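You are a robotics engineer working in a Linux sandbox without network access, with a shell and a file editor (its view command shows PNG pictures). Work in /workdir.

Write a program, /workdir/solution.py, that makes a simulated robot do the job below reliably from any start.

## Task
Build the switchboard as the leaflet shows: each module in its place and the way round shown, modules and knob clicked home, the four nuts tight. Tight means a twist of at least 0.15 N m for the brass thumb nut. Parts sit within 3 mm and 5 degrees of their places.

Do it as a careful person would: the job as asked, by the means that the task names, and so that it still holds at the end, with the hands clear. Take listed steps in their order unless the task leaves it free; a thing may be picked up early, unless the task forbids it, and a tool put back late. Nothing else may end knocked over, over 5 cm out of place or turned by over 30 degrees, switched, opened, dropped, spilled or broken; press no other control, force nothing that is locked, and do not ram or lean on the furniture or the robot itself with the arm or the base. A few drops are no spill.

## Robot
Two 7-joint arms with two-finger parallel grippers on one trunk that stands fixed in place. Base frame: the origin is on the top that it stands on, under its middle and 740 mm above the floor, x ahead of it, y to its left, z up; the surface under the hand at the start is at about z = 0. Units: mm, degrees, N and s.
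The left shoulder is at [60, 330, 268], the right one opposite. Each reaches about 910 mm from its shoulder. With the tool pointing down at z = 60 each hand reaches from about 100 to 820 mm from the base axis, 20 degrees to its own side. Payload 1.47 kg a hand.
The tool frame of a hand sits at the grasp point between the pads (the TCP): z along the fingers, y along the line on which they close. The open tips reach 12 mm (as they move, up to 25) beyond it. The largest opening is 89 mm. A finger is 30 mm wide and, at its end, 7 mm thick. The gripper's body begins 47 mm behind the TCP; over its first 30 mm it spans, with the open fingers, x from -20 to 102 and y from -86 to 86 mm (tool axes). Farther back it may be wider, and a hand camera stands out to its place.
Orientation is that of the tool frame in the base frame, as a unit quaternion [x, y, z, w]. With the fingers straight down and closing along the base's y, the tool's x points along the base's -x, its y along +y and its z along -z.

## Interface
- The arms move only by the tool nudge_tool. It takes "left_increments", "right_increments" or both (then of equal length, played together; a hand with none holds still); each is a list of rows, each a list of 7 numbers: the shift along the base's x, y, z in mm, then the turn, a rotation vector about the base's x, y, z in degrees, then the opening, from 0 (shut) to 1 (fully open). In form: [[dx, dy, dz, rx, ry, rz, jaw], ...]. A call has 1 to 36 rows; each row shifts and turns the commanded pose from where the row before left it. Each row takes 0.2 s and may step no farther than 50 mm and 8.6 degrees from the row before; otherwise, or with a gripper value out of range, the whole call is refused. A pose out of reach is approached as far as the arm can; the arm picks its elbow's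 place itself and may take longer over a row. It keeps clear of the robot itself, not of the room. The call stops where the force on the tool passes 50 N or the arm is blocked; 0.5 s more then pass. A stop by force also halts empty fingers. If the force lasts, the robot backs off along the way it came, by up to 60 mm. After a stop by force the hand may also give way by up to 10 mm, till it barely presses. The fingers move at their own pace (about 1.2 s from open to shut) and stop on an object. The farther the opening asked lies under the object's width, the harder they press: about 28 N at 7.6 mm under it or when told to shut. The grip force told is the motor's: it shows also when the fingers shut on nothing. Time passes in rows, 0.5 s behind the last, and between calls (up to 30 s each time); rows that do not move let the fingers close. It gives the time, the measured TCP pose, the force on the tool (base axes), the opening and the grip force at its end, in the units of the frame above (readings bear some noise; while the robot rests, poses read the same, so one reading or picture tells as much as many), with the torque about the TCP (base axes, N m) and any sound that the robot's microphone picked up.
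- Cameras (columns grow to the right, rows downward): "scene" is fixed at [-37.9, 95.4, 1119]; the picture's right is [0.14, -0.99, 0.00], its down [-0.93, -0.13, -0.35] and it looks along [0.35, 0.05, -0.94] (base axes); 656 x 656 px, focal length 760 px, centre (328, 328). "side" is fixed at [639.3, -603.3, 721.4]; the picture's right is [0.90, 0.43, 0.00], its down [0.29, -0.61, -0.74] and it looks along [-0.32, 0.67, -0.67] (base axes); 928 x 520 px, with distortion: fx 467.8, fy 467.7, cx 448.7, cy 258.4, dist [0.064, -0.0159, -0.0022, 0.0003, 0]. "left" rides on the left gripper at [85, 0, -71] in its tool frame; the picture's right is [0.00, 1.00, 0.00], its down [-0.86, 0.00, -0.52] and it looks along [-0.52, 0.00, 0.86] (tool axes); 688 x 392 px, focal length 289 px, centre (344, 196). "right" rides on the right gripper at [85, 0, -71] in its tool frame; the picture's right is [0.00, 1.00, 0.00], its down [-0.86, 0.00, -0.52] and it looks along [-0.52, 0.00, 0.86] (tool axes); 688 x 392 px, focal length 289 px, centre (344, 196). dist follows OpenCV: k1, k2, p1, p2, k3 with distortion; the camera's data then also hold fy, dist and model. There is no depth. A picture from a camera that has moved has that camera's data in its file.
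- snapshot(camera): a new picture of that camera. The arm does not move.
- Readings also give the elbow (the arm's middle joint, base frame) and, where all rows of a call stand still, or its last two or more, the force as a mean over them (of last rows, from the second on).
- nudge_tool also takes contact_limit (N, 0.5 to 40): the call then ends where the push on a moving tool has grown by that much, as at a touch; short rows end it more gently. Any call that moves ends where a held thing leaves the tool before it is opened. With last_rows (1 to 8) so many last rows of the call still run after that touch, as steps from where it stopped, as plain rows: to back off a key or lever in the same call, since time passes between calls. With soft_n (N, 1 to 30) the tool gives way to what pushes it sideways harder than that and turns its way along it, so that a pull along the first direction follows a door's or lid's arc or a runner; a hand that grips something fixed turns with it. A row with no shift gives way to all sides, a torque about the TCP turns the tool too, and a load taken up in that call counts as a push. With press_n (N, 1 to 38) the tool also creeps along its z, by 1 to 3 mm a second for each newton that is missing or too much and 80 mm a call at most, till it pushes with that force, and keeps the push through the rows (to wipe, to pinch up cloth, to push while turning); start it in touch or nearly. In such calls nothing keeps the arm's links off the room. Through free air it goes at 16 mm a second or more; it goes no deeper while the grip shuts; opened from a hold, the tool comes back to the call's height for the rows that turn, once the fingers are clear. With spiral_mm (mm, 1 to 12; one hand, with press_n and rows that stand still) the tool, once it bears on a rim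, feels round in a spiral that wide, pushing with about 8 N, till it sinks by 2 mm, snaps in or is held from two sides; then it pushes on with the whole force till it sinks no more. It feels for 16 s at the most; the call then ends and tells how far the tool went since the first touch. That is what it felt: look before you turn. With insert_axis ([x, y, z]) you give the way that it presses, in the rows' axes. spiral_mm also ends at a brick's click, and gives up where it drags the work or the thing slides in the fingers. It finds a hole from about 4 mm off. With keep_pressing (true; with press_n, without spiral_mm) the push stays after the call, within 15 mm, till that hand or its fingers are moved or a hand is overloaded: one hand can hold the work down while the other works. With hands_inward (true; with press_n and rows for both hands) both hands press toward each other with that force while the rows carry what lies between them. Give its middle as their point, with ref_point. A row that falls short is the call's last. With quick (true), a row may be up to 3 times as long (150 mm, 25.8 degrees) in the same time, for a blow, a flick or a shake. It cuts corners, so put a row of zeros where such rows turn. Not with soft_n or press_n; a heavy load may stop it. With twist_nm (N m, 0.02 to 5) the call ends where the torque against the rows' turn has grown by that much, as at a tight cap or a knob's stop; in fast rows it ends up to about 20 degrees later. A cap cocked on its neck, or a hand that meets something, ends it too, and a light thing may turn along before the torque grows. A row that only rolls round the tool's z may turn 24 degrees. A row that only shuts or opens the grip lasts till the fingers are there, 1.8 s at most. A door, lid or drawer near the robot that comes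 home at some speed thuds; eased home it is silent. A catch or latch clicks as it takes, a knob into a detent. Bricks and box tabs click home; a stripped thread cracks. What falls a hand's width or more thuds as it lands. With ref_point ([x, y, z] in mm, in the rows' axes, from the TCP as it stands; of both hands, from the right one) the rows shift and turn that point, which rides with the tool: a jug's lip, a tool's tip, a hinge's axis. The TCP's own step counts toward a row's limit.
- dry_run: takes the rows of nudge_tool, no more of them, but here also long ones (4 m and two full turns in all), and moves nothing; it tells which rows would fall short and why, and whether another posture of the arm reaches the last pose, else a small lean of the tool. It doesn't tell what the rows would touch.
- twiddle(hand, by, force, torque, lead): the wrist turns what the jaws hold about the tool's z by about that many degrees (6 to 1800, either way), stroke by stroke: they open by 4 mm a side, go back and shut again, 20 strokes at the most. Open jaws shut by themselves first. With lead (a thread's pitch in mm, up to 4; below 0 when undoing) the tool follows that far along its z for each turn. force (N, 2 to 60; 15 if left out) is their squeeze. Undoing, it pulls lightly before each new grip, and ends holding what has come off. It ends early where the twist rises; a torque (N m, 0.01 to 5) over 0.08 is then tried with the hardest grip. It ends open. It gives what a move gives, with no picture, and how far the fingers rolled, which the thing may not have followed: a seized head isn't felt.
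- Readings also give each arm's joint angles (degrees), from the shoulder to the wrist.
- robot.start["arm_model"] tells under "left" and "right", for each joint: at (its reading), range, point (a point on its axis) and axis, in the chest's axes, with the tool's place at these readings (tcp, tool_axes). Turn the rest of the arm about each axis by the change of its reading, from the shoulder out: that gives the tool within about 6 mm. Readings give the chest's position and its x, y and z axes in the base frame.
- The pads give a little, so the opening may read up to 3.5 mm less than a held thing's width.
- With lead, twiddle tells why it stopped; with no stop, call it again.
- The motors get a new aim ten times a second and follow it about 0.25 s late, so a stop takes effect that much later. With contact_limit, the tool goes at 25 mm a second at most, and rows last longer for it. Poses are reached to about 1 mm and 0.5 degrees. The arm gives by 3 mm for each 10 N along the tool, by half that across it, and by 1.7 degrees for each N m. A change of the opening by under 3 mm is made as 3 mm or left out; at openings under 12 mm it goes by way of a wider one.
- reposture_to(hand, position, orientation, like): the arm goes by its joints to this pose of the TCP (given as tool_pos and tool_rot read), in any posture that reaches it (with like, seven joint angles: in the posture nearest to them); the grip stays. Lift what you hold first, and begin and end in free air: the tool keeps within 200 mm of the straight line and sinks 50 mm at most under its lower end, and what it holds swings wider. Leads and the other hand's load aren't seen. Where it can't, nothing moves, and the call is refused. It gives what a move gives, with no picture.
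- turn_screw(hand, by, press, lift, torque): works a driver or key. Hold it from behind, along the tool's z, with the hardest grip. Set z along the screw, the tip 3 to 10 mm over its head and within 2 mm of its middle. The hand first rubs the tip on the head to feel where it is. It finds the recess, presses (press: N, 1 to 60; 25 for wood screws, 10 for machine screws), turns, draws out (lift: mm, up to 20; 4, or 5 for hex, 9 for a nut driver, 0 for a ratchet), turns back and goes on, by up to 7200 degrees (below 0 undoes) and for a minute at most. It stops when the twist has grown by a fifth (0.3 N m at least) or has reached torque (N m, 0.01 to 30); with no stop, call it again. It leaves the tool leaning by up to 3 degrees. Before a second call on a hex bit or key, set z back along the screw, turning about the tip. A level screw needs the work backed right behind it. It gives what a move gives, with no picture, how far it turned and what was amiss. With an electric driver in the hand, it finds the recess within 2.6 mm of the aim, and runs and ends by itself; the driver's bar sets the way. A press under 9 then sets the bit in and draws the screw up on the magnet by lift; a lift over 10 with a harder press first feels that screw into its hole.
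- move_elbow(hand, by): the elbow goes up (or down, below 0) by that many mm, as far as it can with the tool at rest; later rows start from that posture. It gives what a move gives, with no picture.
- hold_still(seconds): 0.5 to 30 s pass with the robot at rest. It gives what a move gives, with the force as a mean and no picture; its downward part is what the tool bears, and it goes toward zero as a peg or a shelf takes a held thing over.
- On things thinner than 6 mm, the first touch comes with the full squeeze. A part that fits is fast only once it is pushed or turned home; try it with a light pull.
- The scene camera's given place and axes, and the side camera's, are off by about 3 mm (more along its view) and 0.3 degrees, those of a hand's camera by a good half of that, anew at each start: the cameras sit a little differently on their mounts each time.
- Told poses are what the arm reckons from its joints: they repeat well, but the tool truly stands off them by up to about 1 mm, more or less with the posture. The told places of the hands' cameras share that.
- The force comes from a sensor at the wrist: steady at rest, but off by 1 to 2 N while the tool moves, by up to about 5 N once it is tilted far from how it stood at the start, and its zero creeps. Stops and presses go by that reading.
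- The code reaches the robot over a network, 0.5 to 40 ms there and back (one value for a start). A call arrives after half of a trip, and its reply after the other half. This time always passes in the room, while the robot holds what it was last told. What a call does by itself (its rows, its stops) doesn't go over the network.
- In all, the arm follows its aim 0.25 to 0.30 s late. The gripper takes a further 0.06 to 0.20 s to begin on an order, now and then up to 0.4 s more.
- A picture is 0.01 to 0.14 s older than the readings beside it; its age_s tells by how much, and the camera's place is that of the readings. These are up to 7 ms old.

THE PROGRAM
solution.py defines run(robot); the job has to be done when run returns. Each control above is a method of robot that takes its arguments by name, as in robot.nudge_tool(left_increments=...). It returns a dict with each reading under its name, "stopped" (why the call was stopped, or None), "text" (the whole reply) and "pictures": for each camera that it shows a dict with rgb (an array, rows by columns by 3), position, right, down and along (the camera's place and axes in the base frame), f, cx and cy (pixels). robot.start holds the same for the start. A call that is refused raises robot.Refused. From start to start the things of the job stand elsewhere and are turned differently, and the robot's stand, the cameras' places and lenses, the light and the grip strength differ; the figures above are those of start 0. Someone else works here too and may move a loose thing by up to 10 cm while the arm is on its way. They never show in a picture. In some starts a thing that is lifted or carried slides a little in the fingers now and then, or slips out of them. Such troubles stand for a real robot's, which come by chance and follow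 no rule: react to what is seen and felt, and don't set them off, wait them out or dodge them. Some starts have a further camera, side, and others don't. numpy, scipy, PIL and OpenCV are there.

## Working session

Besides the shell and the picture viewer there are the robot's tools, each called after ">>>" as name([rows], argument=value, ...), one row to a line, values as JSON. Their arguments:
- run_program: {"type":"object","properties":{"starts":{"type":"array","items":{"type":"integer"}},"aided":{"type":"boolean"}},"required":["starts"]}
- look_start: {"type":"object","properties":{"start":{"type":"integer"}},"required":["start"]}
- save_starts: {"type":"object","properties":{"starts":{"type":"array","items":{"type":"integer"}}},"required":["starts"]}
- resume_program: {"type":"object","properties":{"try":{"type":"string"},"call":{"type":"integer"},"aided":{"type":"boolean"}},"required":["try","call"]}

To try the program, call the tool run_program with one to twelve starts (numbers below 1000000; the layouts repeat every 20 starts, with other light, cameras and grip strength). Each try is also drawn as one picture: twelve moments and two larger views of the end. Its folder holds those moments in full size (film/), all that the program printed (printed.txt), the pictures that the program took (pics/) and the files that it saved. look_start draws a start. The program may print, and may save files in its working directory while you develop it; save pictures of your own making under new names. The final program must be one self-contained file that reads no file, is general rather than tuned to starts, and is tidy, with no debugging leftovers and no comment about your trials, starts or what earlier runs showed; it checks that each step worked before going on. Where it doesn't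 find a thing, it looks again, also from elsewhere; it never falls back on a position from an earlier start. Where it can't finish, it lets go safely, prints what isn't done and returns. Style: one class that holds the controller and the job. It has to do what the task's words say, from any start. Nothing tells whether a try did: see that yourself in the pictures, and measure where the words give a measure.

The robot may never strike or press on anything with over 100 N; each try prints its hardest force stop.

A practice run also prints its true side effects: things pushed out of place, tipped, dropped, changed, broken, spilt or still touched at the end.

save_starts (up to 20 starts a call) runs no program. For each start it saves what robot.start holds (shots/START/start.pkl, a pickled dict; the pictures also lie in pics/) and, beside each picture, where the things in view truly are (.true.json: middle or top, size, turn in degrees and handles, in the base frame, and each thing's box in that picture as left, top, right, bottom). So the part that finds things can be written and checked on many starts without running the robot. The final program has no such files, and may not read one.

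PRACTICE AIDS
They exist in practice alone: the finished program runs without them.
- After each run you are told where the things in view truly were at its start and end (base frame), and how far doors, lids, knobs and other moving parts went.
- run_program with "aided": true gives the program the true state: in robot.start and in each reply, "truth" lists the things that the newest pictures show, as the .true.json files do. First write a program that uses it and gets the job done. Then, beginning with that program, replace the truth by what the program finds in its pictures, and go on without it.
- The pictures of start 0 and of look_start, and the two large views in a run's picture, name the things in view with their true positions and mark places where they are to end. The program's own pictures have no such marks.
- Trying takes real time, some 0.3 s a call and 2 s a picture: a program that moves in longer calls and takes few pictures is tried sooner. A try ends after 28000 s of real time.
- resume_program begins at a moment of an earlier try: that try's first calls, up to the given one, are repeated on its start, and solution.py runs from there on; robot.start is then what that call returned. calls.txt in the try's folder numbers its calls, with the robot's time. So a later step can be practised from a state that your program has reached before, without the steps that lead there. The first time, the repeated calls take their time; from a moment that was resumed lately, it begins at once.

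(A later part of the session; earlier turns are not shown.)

>>> run_program(starts=[61,62,63,64,65,67,68,70,71,73,76,78], aided=true)

```text
start 61: the program ran to its end; ended at 1285 s after 781 calls; force stops 0; side effects: none; picture: runs/034_start61/film.png
truly, at the start (base frame, mm): wooden back box middle [263.0, 217.0, 33.0], turned -6.0 degrees; module grid middle [246.0, 484.0, 17.0], turned -101.0 degrees; cover plate middle [281.0, -107.0, 17.0], turned -76.0 degrees; rocker switch module middle [450.0, 287.0, 11.0], turned -73.0 degrees; five-pin socket module middle [486.0, 429.0, 14.0], turned -134.0 degrees; trip breaker module middle [501.0, 559.0, 11.0], turned 57.0 degrees; rocker switch module middle [420.0, 688.0, 11.0], turned 115.0 degrees; five-pin socket module middle [314.0, 750.0, 14.0], turned 133.0 degrees; rocker switch module middle [421.0, 599.0, 11.0], turned 159.0 degrees; rocker switch module middle [488.0, 214.0, 11.0], turned 169.0 degrees; fan regulator module middle [500.0, 21.0, 19.0], turned -71.0 degrees; pilot lamp module middle [497.0, 133.0, 11.0], turned 8.0 degrees; rocker switch module middle [547.0, -157.0, 11.0], turned -104.0 degrees; charging socket module middle [450.0, -202.0, 14.0], turned 164.0 degrees; rocker switch module middle [581.0, -16.0, 11.0], turned 42.0 degrees; regulator knob middle [473.0, 347.0, 8.0], turned 117.0 degrees
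truly, at the end (base frame, mm): wooden back box middle [336.0, 184.0, 33.0], turned 40.0 degrees; module grid middle [337.0, 184.0, 43.0], turned 40.0 degrees; cover plate middle [336.0, 184.0, 49.0], turned 40.0 degrees; rocker switch module middle [287.0, 190.0, 44.0], turned 40.0 degrees; five-pin socket module middle [326.0, 127.0, 42.0], turned 40.0 degrees; trip breaker module middle [253.0, 161.0, 46.0], turned 41.0 degrees; rocker switch module middle [373.0, 263.0, 44.0], turned 40.0 degrees; five-pin socket module middle [395.0, 185.0, 42.0], turned 40.0 degrees; rocker switch module middle [355.0, 248.0, 44.0], turned 41.0 degrees; rocker switch module middle [421.0, 207.0, 44.0], turned 40.0 degrees; fan regulator module middle [313.0, 212.0, 47.0], turned 40.0 degrees; pilot lamp module middle [270.0, 175.0, 44.0], turned 41.0 degrees; rocker switch module middle [301.0, 104.0, 44.0], turned 41.0 degrees; charging socket module middle [361.0, 156.0, 42.0], turned 40.0 degrees; rocker switch module middle [338.0, 234.0, 44.0], turned 41.0 degrees; regulator knob middle [313.0, 212.0, 64.0], turned 66.0 degrees
Trying again: let fan fall.
Trying again: the fingers didn't close on the fan.
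Trying again: let rocker fall.
Trying again: let rocker fall.
Trying again: let knob fall.

start 62: the program ran to its end; ended at 1416 s after 827 calls; force stops 0; side effects: none; picture: runs/034_start62/film.png
truly, at the start (base frame, mm): wooden back box middle [254.0, 228.0, 33.0], turned -108.0 degrees; module grid middle [282.0, 523.0, 17.0], turned -90.0 degrees; cover plate middle [184.0, -112.0, 17.0], turned -91.0 degrees; rocker switch module middle [430.0, 437.0, 11.0], turned -47.0 degrees; five-pin socket module middle [517.0, 422.0, 14.0], turned 20.0 degrees; trip breaker module middle [457.0, 639.0, 11.0], turned 103.0 degrees; rocker switch module middle [422.0, 506.0, 11.0], turned 93.0 degrees; five-pin socket module middle [497.0, 716.0, 14.0], turned 135.0 degrees; rocker switch module middle [536.0, 567.0, 11.0], turned 87.0 degrees; rocker switch module middle [489.0, -16.0, 11.0], turned 125.0 degrees; fan regulator module middle [434.0, 256.0, 19.0], turned -97.0 degrees; pilot lamp module middle [606.0, -81.0, 11.0], turned -71.0 degrees; rocker switch module middle [506.0, 149.0, 11.0], turned -150.0 degrees; charging socket module middle [471.0, -146.0, 14.0], turned 156.0 degrees; rocker switch module middle [383.0, -298.0, 11.0], turned 22.0 degrees; regulator knob middle [415.0, 324.0, 8.0], turned 142.0 degrees
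truly, at the end (base frame, mm): wooden back box middle [276.0, 174.0, 33.0], turned -127.0 degrees; module grid middle [276.0, 174.0, 43.0], turned -127.0 degrees; cover plate middle [276.0, 174.0, 49.0], turned -127.0 degrees; rocker switch module middle [273.0, 106.0, 44.0], turned -127.0 degrees; five-pin socket module middle [274.0, 232.0, 42.0], turned -127.0 degrees; trip breaker module middle [353.0, 215.0, 46.0], turned -127.0 degrees; rocker switch module middle [286.0, 125.0, 44.0], turned -126.0 degrees; five-pin socket module middle [220.0, 160.0, 42.0], turned -127.0 degrees; rocker switch module middle [294.0, 259.0, 44.0], turned -127.0 degrees; rocker switch module middle [326.0, 179.0, 44.0], turned -127.0 degrees; fan regulator module middle [306.0, 152.0, 47.0], turned 53.0 degrees; pilot lamp module middle [339.0, 197.0, 44.0], turned 53.0 degrees; rocker switch module middle [199.0, 133.0, 44.0], turned -127.0 degrees; charging socket module middle [247.0, 196.0, 42.0], turned -127.0 degrees; rocker switch module middle [259.0, 88.0, 44.0], turned -127.0 degrees; regulator knob middle [306.0, 152.0, 64.0], turned 20.0 degrees
Trying again: the fan lies otherwise than it seemed.
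Trying again: the fan lies otherwise than it seemed.
Trying again: the fan lies otherwise than it seemed.
Trying again: the fan lies otherwise than it seemed.
Trying again: the fan lies otherwise than it seemed.
Trying again: the fan lies otherwise than it seemed.
Trying again: the fan lies otherwise than it seemed.
Trying again: the fan lies otherwise than it seemed.
Trying again: the fan lies otherwise than it seemed.
Trying again: the fan lies otherwise than it seemed.
Trying again: the socket slipped out of the fingers.
Trying again: the left arm was stopped on its way.
Trying again: let socket fall.
Trying again: let rocker fall.
Trying again: let rocker fall.
Trying again: let knob fall.
Trying again: the cover slipped out of the fingers.

start 63: the program ran to its end; ended at 1012 s after 577 calls; force stops 0; side effects: none; picture: runs/034_start63/film.png
truly, at the start (base frame, mm): wooden back box middle [211.0, -76.0, 33.0], turned 138.0 degrees; module grid middle [266.0, 250.0, 17.0], turned -84.0 degrees; cover plate middle [221.0, -379.0, 17.0], turned -90.0 degrees; rocker switch module middle [447.0, -56.0, 11.0], turned 144.0 degrees; five-pin socket module middle [448.0, 114.0, 14.0], turned 149.0 degrees; trip breaker module middle [433.0, 209.0, 11.0], turned 85.0 degrees; rocker switch module middle [383.0, 472.0, 11.0], turned 123.0 degrees; five-pin socket module middle [568.0, 301.0, 14.0], turned 136.0 degrees; rocker switch module middle [521.0, 389.0, 11.0], turned 114.0 degrees; rocker switch module middle [410.0, -201.0, 11.0], turned 5.0 degrees; fan regulator module middle [371.0, -393.0, 19.0], turned 104.0 degrees; pilot lamp module middle [542.0, -362.0, 11.0], turned -54.0 degrees; rocker switch module middle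 [482.0, -440.0, 11.0], turned 83.0 degrees; charging socket module middle [445.0, -367.0, 14.0], turned -125.0 degrees; rocker switch module middle [450.0, -606.0, 11.0], turned 23.0 degrees; regulator knob middle [561.0, 207.0, 8.0], turned 133.0 degrees
truly, at the end (base frame, mm): wooden back box middle [266.0, -77.0, 33.0], turned 165.0 degrees; module grid middle [266.0, -76.0, 43.0], turned 165.0 degrees; cover plate middle [221.0, -380.0, 17.0], turned -90.0 degrees; rocker switch module middle [290.0, -120.0, 44.0], turned 165.0 degrees; five-pin socket module middle [319.0, -52.0, 42.0], turned 165.0 degrees; trip breaker module middle [333.0, -132.0, 46.0], turned 165.0 degrees; rocker switch module middle [181.0, -92.0, 44.0], turned 166.0 degrees; five-pin socket module middle [232.0, -29.0, 42.0], turned 165.0 degrees; rocker switch module middle [202.0, -98.0, 44.0], turned 165.0 degrees; rocker switch module middle [299.0, 52.0, 14.0], turned -89.0 degrees; fan regulator module middle [257.0, -112.0, 47.0], turned 165.0 degrees; pilot lamp module middle [311.0, -126.0, 44.0], turned -15.0 degrees; rocker switch module middle [294.0, -207.0, 11.0], turned -50.0 degrees; charging socket module middle [276.0, -40.0, 42.0], turned -15.0 degrees; rocker switch module middle [224.0, -103.0, 44.0], turned 165.0 degrees; regulator knob middle [561.0, 207.0, 8.0], turned 133.0 degrees
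Trying again: the fan slipped out of the fingers.
Trying again: let fan fall.
Trying again: the fan wasn't seen where it lay.
Trying again: the fingers didn't close on the socket.
Trying again: the socket wasn't seen where it lay.
Trying again: let rocker fall.
Trying again: let rocker fall.
Trying again: the rocker wasn't seen where it lay.
Trying again: the rocker lies otherwise than it seemed.
Trying again: the rocker wasn't seen where it lay.
Trying again: the rocker lies otherwise than it seemed.
Trying again: the rocker lies otherwise than it seemed.

start 64: the program ran to its end; ended at 1208 s after 750 calls; force stops 0; side effects: none; picture: runs/034_start64/film.png
truly, at the start (base frame, mm): wooden back box middle [246.0, -66.0, 33.0], turned 79.0 degrees; module grid middle [283.0, 216.0, 17.0], turned -91.0 degrees; cover plate middle [253.0, -430.0, 17.0], turned -85.0 degrees; rocker switch module middle [489.0, 292.0, 11.0], turned 167.0 degrees; five-pin socket module middle [461.0, -124.0, 14.0], turned 125.0 degrees; trip breaker module middle [441.0, 400.0, 11.0], turned -70.0 degrees; rocker switch module middle [502.0, 173.0, 11.0], turned 117.0 degrees; five-pin socket module middle [633.0, 212.0, 14.0], turned 57.0 degrees; rocker switch module middle [440.0, 145.0, 11.0], turned 13.0 degrees; rocker switch module middle [491.0, -226.0, 11.0], turned -113.0 degrees; fan regulator module middle [416.0, -262.0, 19.0], turned -110.0 degrees; pilot lamp module middle [401.0, -354.0, 11.0], turned -176.0 degrees; rocker switch module middle [433.0, -600.0, 11.0], turned 66.0 degrees; charging socket module middle [395.0, -470.0, 14.0], turned -116.0 degrees; rocker switch module middle [474.0, -417.0, 11.0], turned -84.0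 degrees; regulator knob middle [460.0, 51.0, 8.0], turned -179.0 degrees
truly, at the end (base frame, mm): wooden back box middle [275.0, -58.0, 33.0], turned 96.0 degrees; module grid middle [275.0, -59.0, 43.0], turned 96.0 degrees; cover plate middle [275.0, -58.0, 49.0], turned -84.0 degrees; rocker switch module middle [232.0, -7.0, 44.0], turned 96.0 degrees; five-pin socket module middle [317.0, -99.0, 42.0], turned 96.0 degrees; trip breaker module middle [247.0, -141.0, 46.0], turned 96.0 degrees; rocker switch module middle [235.0, -29.0, 44.0], turned 96.0 degrees; five-pin socket module middle [307.0, -10.0, 42.0], turned 96.0 degrees; rocker switch module middle [242.0, -96.0, 44.0], turned 96.0 degrees; rocker switch module middle [303.0, 24.0, 44.0], turned 96.0 degrees; fan regulator module middle [238.0, -63.0, 47.0], turned 96.0 degrees; pilot lamp module middle [245.0, -118.0, 45.0], turned 96.0 degrees; rocker switch module middle [230.0, 16.0, 44.0], turned 97.0 degrees; charging socket module middle [312.0, -54.0, 42.0], turned 96.0 degrees; rocker switch module middle [321.0, -133.0, 44.0], turned 96.0 degrees; regulator knob middle [238.0, -63.0, 64.0], turned -40.0 degrees
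Trying again: let fan fall.
Trying again: let rocker fall.
Trying again: the fingers met something at the rocker.
Trying again: the rocker lies otherwise than it seemed.
Trying again: let rocker fall.
Trying again: the fingers didn't close on the rocker.
Trying again: let knob fall.

start 65: the program ran to its end; ended at 1245 s after 785 calls; force stops 0; side effects: none; picture: runs/034_start65/film.png
truly, at the start (base frame, mm): wooden back box middle [279.0, 240.0, 33.0], turned 96.0 degrees; module grid middle [282.0, 520.0, 17.0], turned -87.0 degrees; cover plate middle [271.0, -124.0, 17.0], turned -112.0 degrees; rocker switch module middle [486.0, 456.0, 11.0], turned -87.0 degrees; five-pin socket module middle [421.0, 526.0, 14.0], turned -98.0 degrees; trip breaker module middle [553.0, 474.0, 11.0], turned -58.0 degrees; rocker switch module middle [388.0, 735.0, 11.0], turned -30.0 degrees; five-pin socket module middle [513.0, 626.0, 14.0], turned 64.0 degrees; rocker switch module middle [417.0, 655.0, 11.0], turned -55.0 degrees; rocker switch module middle [441.0, -160.0, 11.0], turned -59.0 degrees; fan regulator module middle [447.0, 42.0, 19.0], turned 169.0 degrees; pilot lamp module middle [462.0, -53.0, 11.0], turned -82.0 degrees; rocker switch module middle [434.0, 203.0, 11.0], turned 156.0 degrees; charging socket module middle [441.0, -252.0, 14.0], turned 2.0 degrees; rocker switch module middle [591.0, -171.0, 11.0], turned -18.0 degrees; regulator knob middle [423.0, 279.0, 8.0], turned 40.0 degrees
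truly, at the end (base frame, mm): wooden back box middle [308.0, 233.0, 33.0], turned 70.0 degrees; module grid middle [309.0, 233.0, 43.0], turned -110.0 degrees; cover plate middle [309.0, 233.0, 49.0], turned -110.0 degrees; rocker switch module middle [332.0, 188.0, 44.0], turned -110.0 degrees; five-pin socket module middle [290.0, 288.0, 42.0], turned -110.0 degrees; trip breaker module middle [371.0, 294.0, 46.0], turned -110.0 degrees; rocker switch module middle [247.0, 172.0, 44.0], turned -110.0 degrees; five-pin socket module middle [259.0, 203.0, 42.0], turned -110.0 degrees; rocker switch module middle [301.0, 320.0, 44.0], turned -110.0 degrees; rocker switch module middle [324.0, 167.0, 44.0], turned -110.0 degrees; fan regulator module middle [344.0, 220.0, 47.0], turned 70.0 degrees; pilot lamp module middle [363.0, 273.0, 44.0], turned -110.0 degrees; rocker switch module middle [356.0, 252.0, 44.0], turned -110.0 degrees; charging socket module middle [274.0, 246.0, 42.0], turned 70.0 degrees; rocker switch module middle [317.0, 146.0, 44.0], turned -110.0 degrees; regulator knob middle [344.0, 220.0, 64.0], turned -107.0 degrees
Trying again: let socket fall.
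Trying again: let rocker fall.
Trying again: let rocker fall.
Trying again: the nut slipped out of the fingers.
Trying again: let nut fall.

start 67: the program ran to its end; ended at 1087 s after 627 calls; force stops 0; side effects: none; picture: runs/034_start67/film.png
truly, at the start (base frame, mm): wooden back box middle [208.0, 112.0, 33.0], turned 60.0 degrees; module grid middle [249.0, 432.0, 17.0], turned -75.0 degrees; cover plate middle [273.0, -208.0, 17.0], turned -80.0 degrees; rocker switch module middle [447.0, 293.0, 11.0], turned 44.0 degrees; five-pin socket module middle [577.0, 447.0, 14.0], turned -98.0 degrees; trip breaker module middle [562.0, 551.0, 11.0], turned 63.0 degrees; rocker switch module middle [522.0, 296.0, 11.0], turned -6.0 degrees; five-pin socket module middle [411.0, 444.0, 14.0], turned 15.0 degrees; rocker switch module middle [450.0, 370.0, 11.0], turned -177.0 degrees; rocker switch module middle [416.0, 45.0, 11.0], turned -120.0 degrees; fan regulator module middle [443.0, -254.0, 19.0], turned -24.0 degrees; pilot lamp module middle [539.0, -208.0, 11.0], turned -42.0 degrees; rocker switch module middle [428.0, -177.0, 11.0], turned 61.0 degrees; charging socket module middle [464.0, -77.0, 14.0], turned -52.0 degrees; rocker switch module middle [534.0, -285.0, 11.0], turned 163.0 degrees; regulator knob middle [377.0, 212.0, 8.0], turned -97.0 degrees
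truly, at the end (base frame, mm): wooden back box middle [264.0, 119.0, 33.0], turned 32.0 degrees; module grid middle [264.0, 118.0, 43.0], turned -148.0 degrees; cover plate middle [273.0, -208.0, 17.0], turned -80.0 degrees; rocker switch module middle [448.0, 294.0, 11.0], turned 0.0 degrees; five-pin socket module middle [206.0, 125.0, 42.0], turned -148.0 degrees; trip breaker module middle [350.0, 129.0, 46.0], turned -148.0 degrees; rocker switch module middle [217.0, 45.0, 44.0], turned -148.0 degrees; five-pin socket module middle [282.0, 174.0, 42.0], turned -148.0 degrees; rocker switch module middle [312.0, 105.0, 44.0], turned -148.0 degrees; rocker switch module middle [310.0, 192.0, 44.0], turned -148.0 degrees; fan regulator module middle [284.0, 87.0, 47.0], turned -148.0 degrees; pilot lamp module middle [331.0, 118.0, 44.0], turned -148.0 degrees; rocker switch module middle [236.0, 57.0, 44.0], turned -148.0 degrees; charging socket module middle [244.0, 150.0, 42.0], turned 32.0 degrees; rocker switch module middle [255.0, 69.0, 44.0], turned -148.0 degrees; regulator knob middle [480.0, 142.0, 8.0], turned 85.0 degrees
Trying again: the fan lies otherwise than it seemed.
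Trying again: let socket fall.
Trying again: let rocker fall.
Trying again: the fingers didn't close on the rocker.
Trying again: the rocker wasn't seen where it lay.
Trying again: the rocker slipped out of the fingers.
Trying again: the rocker lies otherwise than it seemed.
Trying again: the rocker lies otherwise than it seemed.
Trying again: the rocker lies otherwise than it seemed.
Trying again: the rocker lies otherwise than it seemed.
Trying again: the rocker lies otherwise than it seemed.
Trying again: the rocker lies otherwise than it seemed.
Trying again: the rocker lies otherwise than it seemed.
Trying again: the rocker lies otherwise than it seemed.

start 68: the program ran to its end; ended at 1409 s after 867 calls; force stops 0; side effects: none; picture: runs/034_start68/film.png
truly, at the start (base frame, mm): wooden back box middle [191.0, 110.0, 33.0], turned -87.0 degrees; module grid middle [248.0, 458.0, 17.0], turned -103.0 degrees; cover plate middle [314.0, -208.0, 17.0], turned -83.0 degrees; rocker switch module middle [597.0, 406.0, 11.0], turned 105.0 degrees; five-pin socket module middle [370.0, 173.0, 14.0], turned 94.0 degrees; trip breaker module middle [469.0, 501.0, 11.0], turned -111.0 degrees; rocker switch module middle [496.0, 330.0, 11.0], turned 115.0 degrees; five-pin socket module middle [422.0, 365.0, 14.0], turned -39.0 degrees; rocker switch module middle [459.0, 595.0, 11.0], turned 35.0 degrees; rocker switch module middle [362.0, 108.0, 11.0], turned 22.0 degrees; fan regulator module middle [593.0, -133.0, 19.0], turned 164.0 degrees; pilot lamp module middle [485.0, 64.0, 11.0], turned -8.0 degrees; rocker switch module middle [465.0, -225.0, 11.0], turned -20.0 degrees; charging socket module middle [570.0, -276.0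, 14.0], turned 54.0 degrees; rocker switch module middle [525.0, -362.0, 11.0], turned -62.0 degrees; regulator knob middle [400.0, 268.0, 8.0], turned 156.0 degrees
truly, at the end (base frame, mm): wooden back box middle [273.0, 80.0, 33.0], turned -49.0 degrees; module grid middle [273.0, 80.0, 43.0], turned 131.0 degrees; cover plate middle [274.0, 80.0, 49.0], turned -49.0 degrees; rocker switch module middle [249.0, 164.0, 44.0], turned 131.0 degrees; five-pin socket module middle [331.0, 71.0, 42.0], turned 131.0 degrees; trip breaker module middle [297.0, -4.0, 46.0], turned 130.0 degrees; rocker switch module middle [223.0, 81.0, 44.0], turned 131.0 degrees; five-pin socket module middle [271.0, 138.0, 42.0], turned 131.0 degrees; rocker switch module middle [353.0, 45.0, 44.0], turned 131.0 degrees; rocker switch module middle [267.0, 30.0, 44.0], turned 131.0 degrees; fan regulator module middle [245.0, 56.0, 47.0], turned -49.0 degrees; pilot lamp module middle [282.0, 13.0, 44.0], turned -49.0 degrees; rocker switch module middle [208.0, 98.0, 44.0], turned 132.0 degrees; charging socket module middle [301.0, 104.0, 42.0], turned 131.0 degrees; rocker switch module middle [194.0, 115.0, 44.0], turned 131.0 degrees; regulator knob middle [245.0, 56.0, 64.0], turned 116.0 degrees
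Trying again: let fan fall.
Trying again: the fan doesn't sit in the fingers as it should.
Trying again: the fan wasn't seen where it lay.
Trying again: the socket slipped out of the fingers.
Trying again: let rocker fall.
Trying again: let rocker fall.
Trying again: the fingers didn't close on the rocker.
Trying again: let nut fall.
Trying again: the nut slipped out of the fingers.

start 70: the program ran to its end; ended at 1425 s after 857 calls; force stops 0; side effects: none; picture: runs/034_start70/film.png
truly, at the start (base frame, mm): wooden back box middle [195.0, 115.0, 33.0], turned -109.0 degrees; module grid middle [311.0, 405.0, 17.0], turned -87.0 degrees; cover plate middle [266.0, -220.0, 17.0], turned -112.0 degrees; rocker switch module middle [459.0, 276.0, 11.0], turned 77.0 degrees; five-pin socket module middle [456.0, 378.0, 14.0], turned -54.0 degrees; trip breaker module middle [357.0, 78.0, 11.0], turned -100.0 degrees; rocker switch module middle [514.0, 114.0, 11.0], turned 129.0 degrees; five-pin socket module middle [386.0, 621.0, 14.0], turned -124.0 degrees; rocker switch module middle [639.0, 453.0, 11.0], turned -147.0 degrees; rocker switch module middle [510.0, 33.0, 11.0], turned 98.0 degrees; fan regulator module middle [441.0, -358.0, 19.0], turned 33.0 degrees; pilot lamp module middle [426.0, 40.0, 11.0], turned 137.0 degrees; rocker switch module middle [471.0, -145.0, 11.0], turned 34.0 degrees; charging socket module middle [600.0, -148.0, 14.0], turned 163.0 degrees; rocker switch module middle [528.0, -278.0, 11.0], turned 33.0 degrees; regulator knob middle [370.0, 182.0, 8.0], turned -86.0 degrees
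truly, at the end (base frame, mm): wooden back box middle [269.0, 80.0, 33.0], turned -110.0 degrees; module grid middle [269.0, 80.0, 43.0], turned 70.0 degrees; cover plate middle [269.0, 80.0, 49.0], turned -110.0 degrees; rocker switch module middle [245.0, 124.0, 44.0], turned 70.0 degrees; five-pin socket module middle [288.0, 25.0, 42.0], turned 70.0 degrees; trip breaker module middle [208.0, 18.0, 46.0], turned 70.0 degrees; rocker switch module middle [261.0, 166.0, 44.0], turned 70.0 degrees; five-pin socket module middle [319.0, 110.0, 42.0], turned 70.0 degrees; rocker switch module middle [277.0, -7.0, 44.0], turned 70.0 degrees; rocker switch module middle [223.0, 61.0, 44.0], turned 70.0 degrees; fan regulator module middle [234.0, 92.0, 47.0], turned 70.0 degrees; pilot lamp module middle [215.0, 39.0, 44.0], turned -110.0 degrees; rocker switch module middle [330.0, 142.0, 44.0], turned 70.0 degrees; charging socket module middle [304.0, 67.0, 42.0], turned -110.0 degrees; rocker switch module middle [253.0, 145.0, 45.0], turned 70.0 degrees; regulator knob middle [234.0, 92.0, 64.0], turned -176.0 degrees
Trying again: the grid slipped out of the fingers.
Trying again: let fan fall.
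Trying again: the rocker slipped out of the fingers.
Trying again: the rocker slipped out of the fingers.
Trying again: the rocker slipped out of the fingers.
Trying again: let rocker fall.
Trying again: the rocker wasn't seen where it lay.
Trying again: the rocker slipped out of the fingers.
Trying again: let rocker fall.
Trying again: let nut fall.

start 71: the program ran to its end; ended at 1488 s after 875 calls; force stops 0; side effects: none; picture: runs/034_start71/film.png
truly, at the start (base frame, mm): wooden back box middle [307.0, 207.0, 33.0], turned -83.0 degrees; module grid middle [263.0, 501.0, 17.0], turned -84.0 degrees; cover plate middle [282.0, -85.0, 17.0], turned -82.0 degrees; rocker switch module middle [498.0, 397.0, 11.0], turned 123.0 degrees; five-pin socket module middle [567.0, 573.0, 14.0], turned -15.0 degrees; trip breaker module middle [461.0, 466.0, 11.0], turned -11.0 degrees; rocker switch module middle [460.0, 688.0, 11.0], turned -80.0 degrees; five-pin socket module middle [543.0, 654.0, 14.0], turned 17.0 degrees; rocker switch module middle [278.0, 720.0, 11.0], turned -36.0 degrees; rocker switch module middle [597.0, -38.0, 11.0], turned -6.0 degrees; fan regulator module middle [487.0, 137.0, 19.0], turned -69.0 degrees; pilot lamp module middle [634.0, -143.0, 11.0], turned 48.0 degrees; rocker switch module middle [423.0, -135.0, 11.0], turned -93.0 degrees; charging socket module middle [446.0, -207.0, 14.0], turned -167.0 degrees; rocker switch module middle [519.0, -153.0, 11.0], turned 6.0 degrees; regulator knob middle [511.0, 212.0, 8.0], turned 100.0 degrees
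truly, at the end (base frame, mm): wooden back box middle [338.0, 207.0, 33.0], turned -100.0 degrees; module grid middle [339.0, 207.0, 43.0], turned 80.0 degrees; cover plate middle [339.0, 207.0, 49.0], turned -100.0 degrees; rocker switch module middle [309.0, 246.0, 44.0], turned 80.0 degrees; five-pin socket module middle [383.0, 244.0, 42.0], turned 80.0 degrees; trip breaker module middle [288.0, 136.0, 46.0], turned 80.0 degrees; rocker switch module middle [313.0, 268.0, 44.0], turned 80.0 degrees; five-pin socket module middle [367.0, 156.0, 42.0], turned 80.0 degrees; rocker switch module middle [316.0, 291.0, 44.0], turned 80.0 degrees; rocker switch module middle [389.0, 277.0, 45.0], turned 80.0 degrees; fan regulator module middle [302.0, 213.0, 47.0], turned 80.0 degrees; pilot lamp module middle [292.0, 158.0, 44.0], turned -100.0 degrees; rocker switch module middle [297.0, 180.0, 44.0], turned 79.0 degrees; charging socket module middle [375.0, 200.0, 42.0], turned 80.0 degrees; rocker switch module middle [361.0, 122.0, 44.0], turned 80.0 degrees; regulator knob middle [302.0, 213.0, 64.0], turned 168.0 degrees
Trying again: let socket fall.
Trying again: the rocker slipped out of the fingers.
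Trying again: let rocker fall.
Trying again: let rocker fall.
Trying again: let knob fall.
Trying again: the knob lies otherwise than it seemed.

start 73: the program ran to its end; ended at 2169 s after 1142 calls; force stops 0; side effects: none; picture: runs/034_start73/film.png
truly, at the start (base frame, mm): wooden back box middle [267.0, 240.0, 33.0], turned -90.0 degrees; module grid middle [214.0, 530.0, 17.0], turned -67.0 degrees; cover plate middle [267.0, -61.0, 17.0], turned -75.0 degrees; rocker switch module middle [513.0, 297.0, 16.0], turned -77.0 degrees; five-pin socket module middle [416.0, 248.0, 14.0], turned -61.0 degrees; trip breaker module middle [444.0, 667.0, 11.0], turned 42.0 degrees; rocker switch module middle [566.0, 515.0, 11.0], turned 161.0 degrees; five-pin socket module middle [497.0, 751.0, 14.0], turned -161.0 degrees; rocker switch module middle [475.0, 587.0, 11.0], turned -63.0 degrees; rocker switch module middle [440.0, 71.0, 11.0], turned -169.0 degrees; fan regulator module middle [503.0, 108.0, 19.0], turned -89.0 degrees; pilot lamp module middle [472.0, -8.0, 11.0], turned -108.0 degrees; rocker switch module middle [498.0, -109.0, 11.0], turned -56.0 degrees; charging socket module middle [616.0, -105.0, 14.0], turned -1.0 degrees; rocker switch module middle [472.0, -234.0, 11.0], turned -29.0 degrees; regulator knob middle [465.0, 348.0, 8.0], turned 177.0 degrees
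truly, at the end (base frame, mm): wooden back box middle [326.0, 240.0, 33.0], turned -104.0 degrees; module grid middle [327.0, 240.0, 43.0], turned -104.0 degrees; cover plate middle [267.0, -61.0, 17.0], turned -75.0 degrees; rocker switch module middle [371.0, 264.0, 47.0], turned -104.0 degrees; five-pin socket module middle [302.0, 293.0, 42.0], turned -104.0 degrees; trip breaker module middle [382.0, 308.0, 47.0], turned -104.0 degrees; rocker switch module middle [566.0, 515.0, 11.0], turned 161.0 degrees; five-pin socket module middle [280.0, 206.0, 42.0], turned -104.0 degrees; rocker switch module middle [310.0, 326.0, 44.0], turned -105.0 degrees; rocker switch module middle [447.0, 812.0, 14.0], turned 113.0 degrees; fan regulator module middle [363.0, 231.0, 47.0], turned 76.0 degrees; pilot lamp module middle [376.0, 286.0, 46.0], turned -104.0 degrees; rocker switch module middle [459.0, 83.0, 16.0], turned -118.0 degrees; charging socket module middle [291.0, 249.0, 42.0], turned -104.0 degrees; rocker switch module middle [610.0, 47.0, 14.0], turned -84.0 degrees; regulator knob middle [477.0, 351.0, 8.0], turned 38.0 degrees
Trying again: let fan fall.
Trying again: the socket slipped out of the fingers.
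Trying again: the part isn't felt in its place.
Trying again: the socket slipped out of the fingers.
Trying again: the fingers didn't close on the socket.
Trying again: the socket wasn't seen where it lay.
Trying again: let rocker fall.
Trying again: the rocker lies otherwise than it seemed.
Trying again: let rocker fall.
Trying again: the rocker slipped out of the fingers.
Trying again: the rocker didn't go into its place.
Trying again: the rocker didn't go into its place.
Trying again: the rocker didn't go into its place.
Trying again: the rocker didn't go into its place.
Trying again: the rocker didn't go into its place.
Trying again: the rocker didn't go into its place.
Trying again: the rocker didn't go into its place.
Trying again: the rocker didn't go into its place.
Trying again: the rocker didn't go into its place.
Trying again: the rocker didn't go into its place.
Trying again: the rocker didn't go into its place.
Trying again: the rocker didn't go into its place.
Trying again: the rocker didn't go into its place.
Trying again: the rocker didn't go into its place.
Trying again: the rocker didn't go into its place.
Trying again: the rocker didn't go into its place.
Trying again: the rocker didn't go into its place.
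Trying again: the rocker didn't go into its place.
Not done: the rocker and the parts after it aren't fitted.

start 76: the program ran to its end; ended at 672 s after 358 calls; force stops 1, the hardest at 339 N; side effects: none; picture: runs/034_start76/film.png
truly, at the start (base frame, mm): wooden back box middle [278.0, 188.0, 33.0], turned -95.0 degrees; module grid middle [212.0, 532.0, 17.0], turned -81.0 degrees; cover plate middle [235.0, -115.0, 17.0], turned -114.0 degrees; rocker switch module middle [510.0, 190.0, 11.0], turned -37.0 degrees; five-pin socket module middle [574.0, 644.0, 14.0], turned 120.0 degrees; trip breaker module middle [292.0, 358.0, 11.0], turned 108.0 degrees; rocker switch module middle [449.0, 276.0, 11.0], turned 65.0 degrees; five-pin socket module middle [459.0, 432.0, 14.0], turned -109.0 degrees; rocker switch module middle [389.0, 695.0, 11.0], turned -57.0 degrees; rocker switch module middle [416.0, 196.0, 11.0], turned -149.0 degrees; fan regulator module middle [518.0, 1.0, 19.0], turned 62.0 degrees; pilot lamp module middle [425.0, -86.0, 11.0], turned 154.0 degrees; rocker switch module middle [505.0, -73.0, 11.0], turned -15.0 degrees; charging socket module middle [452.0, -236.0, 14.0], turned 119.0 degrees; rocker switch module middle [647.0, -96.0, 11.0], turned 20.0 degrees; regulator knob middle [429.0, 369.0, 8.0], turned -71.0 degrees
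truly, at the end (base frame, mm): wooden back box middle [282.0, 159.0, 33.0], turned -124.0 degrees; module grid middle [359.0, 13.0, 45.0], turned -57.0 degrees; cover plate middle [235.0, -115.0, 17.0], turned -114.0 degrees; rocker switch module middle [510.0, 190.0, 11.0], turned -37.0 degrees; five-pin socket module middle [353.0, -45.0, 44.0], turned -57.0 degrees; trip breaker module middle [292.0, 358.0, 11.0], turned 108.0 degrees; rocker switch module middle [449.0, 276.0, 11.0], turned 65.0 degrees; five-pin socket module middle [305.0, 29.0, 60.0], turned -57.0 degrees; rocker switch module middle [389.0, 695.0, 11.0], turned -57.0 degrees; rocker switch module middle [480.0, 529.0, 16.0], turned 90.0 degrees; fan regulator module middle [389.0, 34.0, 40.0], turned 123.0 degrees; pilot lamp module middle [358.0, 80.0, 48.0], turned 123.0 degrees; rocker switch module middle [505.0, -73.0, 11.0], turned -15.0 degrees; charging socket module middle [329.0, -8.0, 52.0], turned 123.0 degrees; rocker switch module middle [647.0, -96.0, 11.0], turned 20.0 degrees; regulator knob middle [429.0, 369.0, 8.0], turned -71.0 degrees
Trying again: let socket fall.
Trying again: the fan slipped out of the fingers.

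start 78: the program ran to its end; ended at 1177 s after 675 calls; force stops 0; side effects: none; picture: runs/034_start78/film.png
truly, at the start (base frame, mm): wooden back box middle [238.0, 245.0, 33.0], turned -89.0 degrees; module grid middle [238.0, 538.0, 17.0], turned -98.0 degrees; cover plate middle [278.0, -126.0, 17.0], turned -100.0 degrees; rocker switch module middle [484.0, 126.0, 11.0], turned 127.0 degrees; five-pin socket module middle [466.0, 470.0, 14.0], turned -136.0 degrees; trip breaker module middle [565.0, 461.0, 11.0], turned -86.0 degrees; rocker switch module middle [478.0, 725.0, 11.0], turned 40.0 degrees; five-pin socket module middle [415.0, 612.0, 14.0], turned 67.0 degrees; rocker switch module middle [389.0, 710.0, 11.0], turned -42.0 degrees; rocker switch module middle [423.0, -44.0, 11.0], turned -3.0 degrees; fan regulator module middle [433.0, 297.0, 19.0], turned 31.0 degrees; pilot lamp module middle [460.0, -279.0, 11.0], turned -60.0 degrees; rocker switch module middle [486.0, -17.0, 11.0], turned 90.0 degrees; charging socket module middle [460.0, -186.0, 14.0], turned -28.0 degrees; rocker switch module middle [574.0, -125.0, 11.0], turned 34.0 degrees; regulator knob middle [364.0, 258.0, 8.0], turned -5.0 degrees
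truly, at the end (base frame, mm): wooden back box middle [278.0, 175.0, 33.0], turned -126.0 degrees; module grid middle [278.0, 176.0, 43.0], turned -126.0 degrees; cover plate middle [278.0, -126.0, 17.0], turned -100.0 degrees; rocker switch module middle [202.0, 134.0, 44.0], turned -126.0 degrees; five-pin socket module middle [275.0, 234.0, 42.0], turned -126.0 degrees; trip breaker module middle [354.0, 218.0, 46.0], turned -126.0 degrees; rocker switch module middle [295.0, 261.0, 44.0], turned -126.0 degrees; five-pin socket module middle [222.0, 161.0, 42.0], turned -126.0 degrees; rocker switch module middle [262.0, 91.0, 44.0], turned -126.0 degrees; rocker switch module middle [275.0, 109.0, 44.0], turned -126.0 degrees; fan regulator module middle [308.0, 154.0, 47.0], turned -126.0 degrees; pilot lamp module middle [341.0, 200.0, 44.0], turned -126.0 degrees; rocker switch module middle [288.0, 127.0, 44.0], turned -126.0 degrees; charging socket module middle [248.0, 198.0, 42.0], turned -126.0 degrees; rocker switch module middle [328.0, 182.0, 44.0], turned -126.0 degrees; regulator knob middle [393.0, 166.0, 8.0], turned 16.0 degrees
Trying again: the knob wasn't seen where it lay.
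Trying again: let fan fall.
Trying again: the fan slipped out of the fingers.
Trying again: let rocker fall.
Trying again: let rocker fall.
Trying again: there is no way to take the knob to its place.
Trying again: there is no way to take the knob to its place.
Trying again: there is no way to take the knob to its place.
Trying again: there is no way to take the knob to its place.
Trying again: there is no way to take the knob to its place.
Trying again: there is no way to take the knob to its place.
Trying again: there is no way to take the knob to its place.
Trying again: there is no way to take the knob to its place.
Trying again: there is no way to take the knob to its place.
Trying again: there is no way to take the knob to its place.
Trying again: there is no way to take the knob to its place.
Trying again: there is no way to take the knob to its place.
Trying again: there is no way to take the knob to its place.
Trying again: there is no way to take the knob to its place.
Trying again: there is no way to take the knob to its place.
Trying again: there is no way to take the knob to its place.
Trying again: there is no way to take the knob to its place.
Trying again: there is no way to take the knob to its place.
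Trying again: there is no way to take the knob to its place.
Trying again: there is no way to take the knob to its place.
Trying again: there is no way to take the knob to its place.
Trying again: there is no way to take the knob to its place.
Trying again: there is no way to take the knob to its place.
Trying again: there is no way to take the knob to its place.
Not done: the knob and the parts after it aren't fitted.
```

```bash
cd /workdir; cat dev/lg.sh; grep -n "fan" runs/034_start62/log.txt | head -60 | cut -c1-170
```

```text
#!/bin/bash
# lg.sh RUN_startS from to : condensed log lines
sed -n "$2,$3p" /workdir/runs/$1/log.txt | sed -E "s/stopped in row.*as far along as the tool got/TOUCH/; s/ T -?[0-9.]+ -?[0-9.]+ -?[0-9.]+//; s/ [0-9]+s (nudge|repos)/ \1/; s/\{'contact_limit': ([0-9.]+)\}/cl\1/; s/stopped.*limit at/STOP/; s/\(the readings.*measured one//" | grep -v -E "^    (nut|cover|grid) at" | cut -c1-${4:-170}
45:    fan at 433.1 256.3 0.0 82.8 -0.0 0.0 q 0.75 m 0.34 from 301 err -0.9 0.3 -0.5 yaw 179.8 tilt 0
63:    fan at 433.1 256.3 0.0 -97.3 -0.0 0.0 q 0.76 m 0.92 from 213 err -0.9 0.3 -0.5 yaw -0.3 tilt 0
171:STEP 2 fan after call 115 cpu 36
177:    fan at 418.7 95.3 0.0 89.8 -0.0 0.0 q 0.51 m 0.94 from 210 err -2.3 0.3 -0.5 yaw -90.2 tilt 0
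178:SETBACK RuntimeError('the fan lies otherwise than it seemed')
179:STEP 2 fan after call 118 cpu 37
184:    fan at 420.1 95.2 0.0 -0.0 -0.0 0.0 q 0.47 m 0.89 from 210 err -0.9 0.2 -0.5 yaw 180.0 tilt 0
185:SETBACK RuntimeError('the fan lies otherwise than it seemed')
186:STEP 2 fan after call 120 cpu 39
191:    fan at 419.2 95.1 0.0 -90.2 -0.0 0.0 q 0.52 m 0.94 from 210 err -1.8 0.1 -0.5 yaw 89.8 tilt 0
192:SETBACK RuntimeError('the fan lies otherwise than it seemed')
193:STEP 2 fan after call 122 cpu 41
198:    fan at 419.1 95.6 0.0 0.3 -0.0 0.0 q 0.55 m 0.92 from 210 err -1.9 0.6 -0.5 yaw -179.7 tilt 0
199:SETBACK RuntimeError('the fan lies otherwise than it seemed')
200:STEP 2 fan after call 124 cpu 43
205:    fan at 419.6 95.8 0.0 89.8 -0.0 0.0 q 0.50 m 0.93 from 210 err -1.4 0.8 -0.5 yaw -90.2 tilt 0
206:SETBACK RuntimeError('the fan lies otherwise than it seemed')
207:STEP 2 fan after call 126 cpu 44
211:    fan at 420.2 94.9 0.0 0.0 -0.0 0.0 q 0.45 m 0.89 from 210 err -0.8 -0.1 -0.5 yaw -180.0 tilt 0
212:SETBACK RuntimeError('the fan lies otherwise than it seemed')
213:STEP 2 fan after call 128 cpu 45
218:    fan at 418.9 95.2 0.0 89.9 -0.0 0.0 q 0.50 m 0.93 from 210 err -2.1 0.2 -0.5 yaw -90.1 tilt 0
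219:SETBACK RuntimeError('the fan lies otherwise than it seemed')
220:STEP 2 fan after call 130 cpu 47
224:    fan at 420.0 95.2 0.0 0.1 -0.0 0.0 q 0.45 m 0.88 from 210 err -1.0 0.2 -0.5 yaw -179.9 tilt 0
225:SETBACK RuntimeError('the fan lies otherwise than it seemed')
226:STEP 2 fan after call 132 cpu 48
231:    fan at 418.6 95.3 0.0 89.7 -0.0 0.0 q 0.50 m 0.93 from 210 err -2.4 0.3 -0.5 yaw -90.3 tilt 0
232:SETBACK RuntimeError('the fan lies otherwise than it seemed')
233:STEP 2 fan after call 134 cpu 50
237:    fan at 420.2 94.9 0.0 0.2 -0.0 0.0 q 0.42 m 0.89 from 210 err -0.8 -0.1 -0.5 yaw -179.8 tilt 0
238:SETBACK RuntimeError('the fan lies otherwise than it seemed')
239:STEP 2 fan after call 136 cpu 51
244:    fan at 419.2 95.5 0.0 0.4 -0.0 0.0 q 0.50 m 0.90 from 209 err -1.8 0.5 -0.5 yaw -179.6 tilt 0
```

```bash
cd /workdir; grep -n "knob" runs/034_start78/log.txt | head -40 | cut -c1-170; echo; tail -75 runs/034_start76/log.txt | cut -c1-210
```

```text
47:    knob at 364.3 258.1 0.0 2.9 0.0 -0.0 q 0.78 m 0.84 from 328 err 0.3 0.1 0.0 yaw 7.9 tilt 0
66:SETBACK RuntimeError("the knob wasn't seen where it lay")
73:    knob at 363.8 257.7 0.0 -14.8 0.0 -0.0 q 0.61 m 0.87 from 244 err -0.2 -0.3 0.0 yaw -9.8 tilt 0
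972:STEP 13 knob after call 674 cpu 160
974:    knob at 363.8 257.7 0.0 -14.8 0.0 -0.0 q 0.61 m 0.87 from inf err -29.2 91.7 0.0 yaw -30.8 tilt 0
975:SETBACK RuntimeError('there is no way to take the knob to its place')
976:STEP 13 knob after call 674 cpu 165
978:    knob at 363.8 257.7 0.0 -14.8 0.0 -0.0 q 0.61 m 0.87 from inf err -29.2 91.7 0.0 yaw -30.8 tilt 0
979:SETBACK RuntimeError('there is no way to take the knob to its place')
980:STEP 13 knob after call 674 cpu 169
982:    knob at 363.8 257.7 0.0 -14.8 0.0 -0.0 q 0.61 m 0.87 from inf err -29.2 91.7 0.0 yaw -30.8 tilt 0
983:SETBACK RuntimeError('there is no way to take the knob to its place')
984:STEP 13 knob after call 674 cpu 174
986:    knob at 363.8 257.7 0.0 -14.8 0.0 -0.0 q 0.61 m 0.87 from inf err -29.2 91.7 0.0 yaw -30.8 tilt 0
987:SETBACK RuntimeError('there is no way to take the knob to its place')
988:STEP 13 knob after call 674 cpu 179
990:    knob at 363.8 257.7 0.0 -14.8 0.0 -0.0 q 0.61 m 0.87 from inf err -29.2 91.7 0.0 yaw -30.8 tilt 0
991:SETBACK RuntimeError('there is no way to take the knob to its place')
992:STEP 13 knob after call 674 cpu 184
994:    knob at 363.8 257.7 0.0 -14.8 0.0 -0.0 q 0.61 m 0.87 from inf err -29.2 91.7 0.0 yaw -30.8 tilt 0
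995:SETBACK RuntimeError('there is no way to take the knob to its place')
996:STEP 13 knob after call 674 cpu 188
998:    knob at 363.8 257.7 0.0 -14.8 0.0 -0.0 q 0.61 m 0.87 from inf err -29.2 91.7 0.0 yaw -30.8 tilt 0
999:SETBACK RuntimeError('there is no way to take the knob to its place')
1000:STEP 13 knob after call 674 cpu 193
1002:    knob at 363.8 257.7 0.0 -14.8 0.0 -0.0 q 0.61 m 0.87 from inf err -29.2 91.7 0.0 yaw -30.8 tilt 0
1003:SETBACK RuntimeError('there is no way to take the knob to its place')
1004:STEP 13 knob after call 674 cpu 198
1006:    knob at 363.8 257.7 0.0 -14.8 0.0 -0.0 q 0.61 m 0.87 from inf err -29.2 91.7 0.0 yaw -30.8 tilt 0
1007:SETBACK RuntimeError('there is no way to take the knob to its place')
1008:STEP 13 knob after call 674 cpu 203
1010:    knob at 363.8 257.7 0.0 -14.8 0.0 -0.0 q 0.61 m 0.87 from inf err -29.2 91.7 0.0 yaw -30.8 tilt 0
1011:SETBACK RuntimeError('there is no way to take the knob to its place')
1012:STEP 13 knob after call 674 cpu 208
1014:    knob at 363.8 257.7 0.0 -14.8 0.0 -0.0 q 0.61 m 0.87 from inf err -29.2 91.7 0.0 yaw -30.8 tilt 0
1015:SETBACK RuntimeError('there is no way to take the knob to its place')
1016:STEP 13 knob after call 674 cpu 213
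1018:    knob at 363.8 257.7 0.0 -14.8 0.0 -0.0 q 0.61 m 0.87 from inf err -29.2 91.7 0.0 yaw -30.8 tilt 0
1019:SETBACK RuntimeError('there is no way to take the knob to its place')
1020:STEP 13 knob after call 674 cpu 217

  #325 snapshot
  #326 566s repos l 332.7 185.0 115.0 45.0 30.8 0.1 F -0.2 -0.5 -0.4 T 0.01 0.04 -0.02 w 0.0 g 22.4    
  #327 snapshot
    nut at 451.5 42.5 0.0 170.8 -0.0 0.0 q 0.73 m 0.73 from 284 no truth
    nut at 478.6 113.8 0.0 152.2 -0.0 0.0 q 0.75 m 0.74 from 279 no truth
  #328 573s repos l 264.7 22.0 115.1 -90.0 31.1 -0.1 F -0.2 -0.2 0.5 T -0.01 0.00 -0.02 w 0.0 g 22.5    
  #329 snapshot
  inspect fan 400 213 0
  #330 586s repos l 447.9 296.1 174.8 60.0 31.2 -0.0 F -0.1 -0.6 -0.7 T -0.01 0.07 -0.02 w 0.0 g 22.4    
  #331 snapshot
    nut at 523.8 309.6 0.0 -20.5 -0.0 0.0 q 0.61 m 0.81 from 296 no truth
    knob at 429.6 368.9 0.0 171.1 -0.0 0.0 q 0.68 m 0.83 from 296 err 0.6 -0.1 0.0 yaw -117.9 tilt 0
    breaker at 285.9 374.4 9.0 108.2 -83.7 0.0 q 0.53 m 0.77 from 324 err -0.7 -0.1 -0.1 yaw 0.2 tilt 83
    rocker at 456.1 290.5 9.0 65.7 -83.7 0.0 q 0.57 m 0.93 from 270 err 0.5 0.1 -0.3 yaw 0.7 tilt 83
    nut at 478.2 113.5 0.0 152.9 -0.0 0.0 q 0.62 m 0.88 from 319 no truth
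    rocker at 523.8 179.4 9.0 -37.2 -83.7 0.0 q 0.54 m 0.87 from 296 err 1.2 -1.1 -0.3 yaw -0.2 tilt 83
  #332 594s repos l 351.8 129.5 175.2 -119.9 31.1 0.0 F -0.8 0.1 -0.2 T 0.03 -0.09 -0.06 w 0.0 g 22.5    
  #333 snapshot
    nut at 449.9 42.4 0.0 170.9 -0.0 0.0 q 0.63 m 0.89 from 311 no truth
    rocker at 520.7 -78.7 9.0 -15.0 -83.7 0.0 q 0.72 m 0.83 from 389 err 0.4 -1.6 -0.3 yaw -0.0 tilt 83
  #334 605s repos l 338.8 228.5 115.2 30.1 31.1 0.1 F -0.1 -0.5 0.0 T 0.03 0.02 -0.03 w 0.0 g 22.2    
  #335 snapshot
  #336 612s repos l 230.4 86.9 115.0 -105.1 31.1 -0.3 F -0.5 0.3 0.5 T -0.04 -0.02 -0.04 w 0.0 g 23.1    
  #337 snapshot
  NOTED
    fan at 255.7 184.9 35.6 -34.5 1.7 15.9 q 0.48 m 0.75 from 190 err 1.3 0.5 6.4 yaw 89.5 tilt 0
  FALLEN
    fan at 255.7 184.9 35.6 -34.5 1.7 15.9 q 0.48 m 0.75 from 190 err 1.3 0.5 6.4 yaw 89.5 tilt 0
  move right cost 3.36 put from 258 186 76 -124 -7 -2 to 387 17 38 120 -23 0
  #338 622s repos l 209.3 530.0 450.2 -126.5 -0.1 0.1 F -0.2 -0.2 -0.1 T 0.03 0.01 0.00 w 0.0 g 22.7    
  #339 623s nudge r 296.3 -411.0 449.9 161.1 0.1 -0.0 F 0.1 0.6 0.3 T -0.08 0.03 0.00 w 58.0 g 0.1    
  #340 626s repos r 258.3 185.5 156.1 -124.4 -6.9 -1.7 F 0.5 0.6 0.1 T -0.07 0.08 0.00 w 58.0 g 0.0    
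  #341 snapshot
    fan at 254.5 184.6 35.6 -34.5 1.7 15.9 q 0.38 m 0.81 from 201 err 0.0 0.1 6.4 yaw 89.5 tilt 0
  #342 628s nudge r 257.4 185.8 116.1 -124.4 -6.9 -1.7 F 0.2 0.7 0.3 T -0.09 0.03 0.01 w 58.0 g 0.1    
  #343 630s nudge r 257.1 185.4 75.9 -124.4 -6.9 -1.7 F 0.4 0.4 0.0 T -0.07 0.07 0.01 w 58.0 g 0.1 {'contact_limit': 6}   
  #344 632s nudge r 257.0 185.4 76.2 -124.3 -6.8 -1.8 F 0.6 1.2 0.3 T -0.05 -0.02 0.01 w 44.8 g 27.6    
  #345 634s nudge r 256.5 186.2 155.8 -124.4 -6.9 -2.1 F 0.3 0.4 -3.8 T 0.06 0.16 0.01 w 44.8 g 27.4    
  #346 636s repos r 386.4 16.8 117.9 120.2 -22.4 -0.4 F 0.1 1.2 -3.6 T -0.12 -0.15 0.04 w 44.8 g 27.5    
  #347 snapshot
    nut at 477.0 114.1 0.0 153.4 -0.0 0.0 q 0.77 m 0.62 from 244 no truth
    grip -1.0 0.4 0.1 -0.4 0.4 0.5 part z 1.5 0.4 40.2 err 0.1 -0.9 6.7 yaw 89.7 tilt 16
  #348 639s nudge r 387.4 16.1 117.7 120.8 -23.3 -0.6 F 0.2 0.7 -4.1 T -0.04 -0.13 0.05 w 44.8 g 27.3    
  #349 642s nudge r 387.7 15.9 82.0 120.6 -23.6 -0.1 F 0.2 1.0 -0.4 T -0.11 0.05 0.07 w 14.1 g 1.6 {'contact_limit': 8} stopped in row 2 (right hand): the force on the tool changed by as much as was asked; the 
SETBACK RuntimeError('the fan slipped out of the fingers')
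  #350 643s nudge r 387.4 15.6 135.7 120.8 -23.3 -0.7 F 0.7 0.7 -0.2 T -0.08 0.11 0.07 w 0.0 g 20.3    
STEP 6 fan after call 350 cpu 131
  inspect fan 388 16 82
  #351 648s repos r 484.1 15.8 175.6 0.1 31.0 0.0 F 0.6 1.2 -0.2 T -0.14 0.07 0.12 w 0.0 g 20.3    
  #352 snapshot
    6 at 346.4 12.9 3.7 -56.5 10.2 -13.2 q 0.58 m 0.83 from 292 err 73.6 -146.7 1.6 yaw 67.5 tilt 0
    nut at 522.9 309.4 0.0 -20.6 -0.0 0.0 q 0.77 m 0.66 from 410 no truth
    rocker at 455.2 290.3 9.0 65.5 -83.7 0.0 q 0.77 m 0.82 from 383 err -0.4 -0.1 -0.3 yaw 0.5 tilt 83
    nut at 453.6 45.1 0.0 173.5 -0.0 0.0 q 0.59 m 0.67 from 279 no truth
    nut at 477.1 114.3 0.0 153.4 -0.0 0.0 q 0.68 m 0.93 from 296 no truth
    rocker at 522.4 179.8 9.0 -36.8 -83.7 0.0 q 0.66 m 0.89 from 323 err -0.3 -0.7 -0.3 yaw 0.2 tilt 83
    rocker at 520.7 -77.7 9.0 -14.6 -83.7 0.0 q 0.75 m 0.89 from 294 err 0.3 -0.7 -0.3 yaw 0.4 tilt 83
    lamp at 348.9 244.5 9.0 56.1 -83.7 0.0 q 0.30 m 0.73 from 366 err -18.0 151.3 -37.3 yaw -66.9 tilt 17
  #353 658s repos r 291.4 15.6 175.3 179.9 31.0 0.2 F 0.7 -0.6 0.5 T 0.05 0.15 0.04 w 0.0 g 19.6    
  #354 snapshot
    cover at 234.9 -115.7 14.0 66.1 -0.0 0.0 q 0.68 m 0.77 from 307 err -0.1 -0.7 -0.5 yaw -179.9 tilt 0
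  inspect fan 388 16 82
  #355 664s repos r 363.0 108.8 174.6 105.1 31.3 -0.1 F 0.1 -0.1 0.4 T 0.05 0.03 -0.02 w 0.0 g 19.8    
  #356 snapshot
    nut at 455.2 45.8 0.0 173.3 -0.0 0.0 q 0.75 m 0.95 from 290 no truth
    nut at 478.2 114.3 0.0 154.2 -0.0 0.0 q 0.74 m 0.93 from 300 no truth
    rocker at 523.9 180.6 9.0 -37.0 -83.7 0.0 q 0.65 m 0.86 from 327 err 1.3 0.1 -0.3 yaw 0.0 tilt 83
    lamp at 168.0 146.7 9.0 146.0 -83.7 0.0 q 0.36 m 0.62 from 344 err -176.8 57.8 -37.3 yaw 23.0 tilt 17
  #357 672s repos r 412.6 -77.7 175.5 -75.2 31.0 -0.0 F 0.6 0.9 -0.3 T -0.09 0.09 0.10 w 0.0 g 20.2    
  #358 snapshot
    cover at 234.3 -116.8 14.0 66.4 -0.0 0.0 q 0.61 m 0.80 from 323 err -0.7 -1.8 -0.5 yaw -179.6 tilt 0
    rocker at 520.3 -77.5 9.0 -14.4 -83.7 0.0 q 0.65 m 0.89 from 293 err -0.1 -0.6 -0.3 yaw 0.6 tilt 83
    rocker at 661.1 -91.1 9.0 19.5 -83.7 0.0 q 0.82 m 0.86 from 373 err -0.8 -0.4 -0.3 yaw -0.5 tilt 83
GIVE UP
END [] 6 cpu 145.251037856
```

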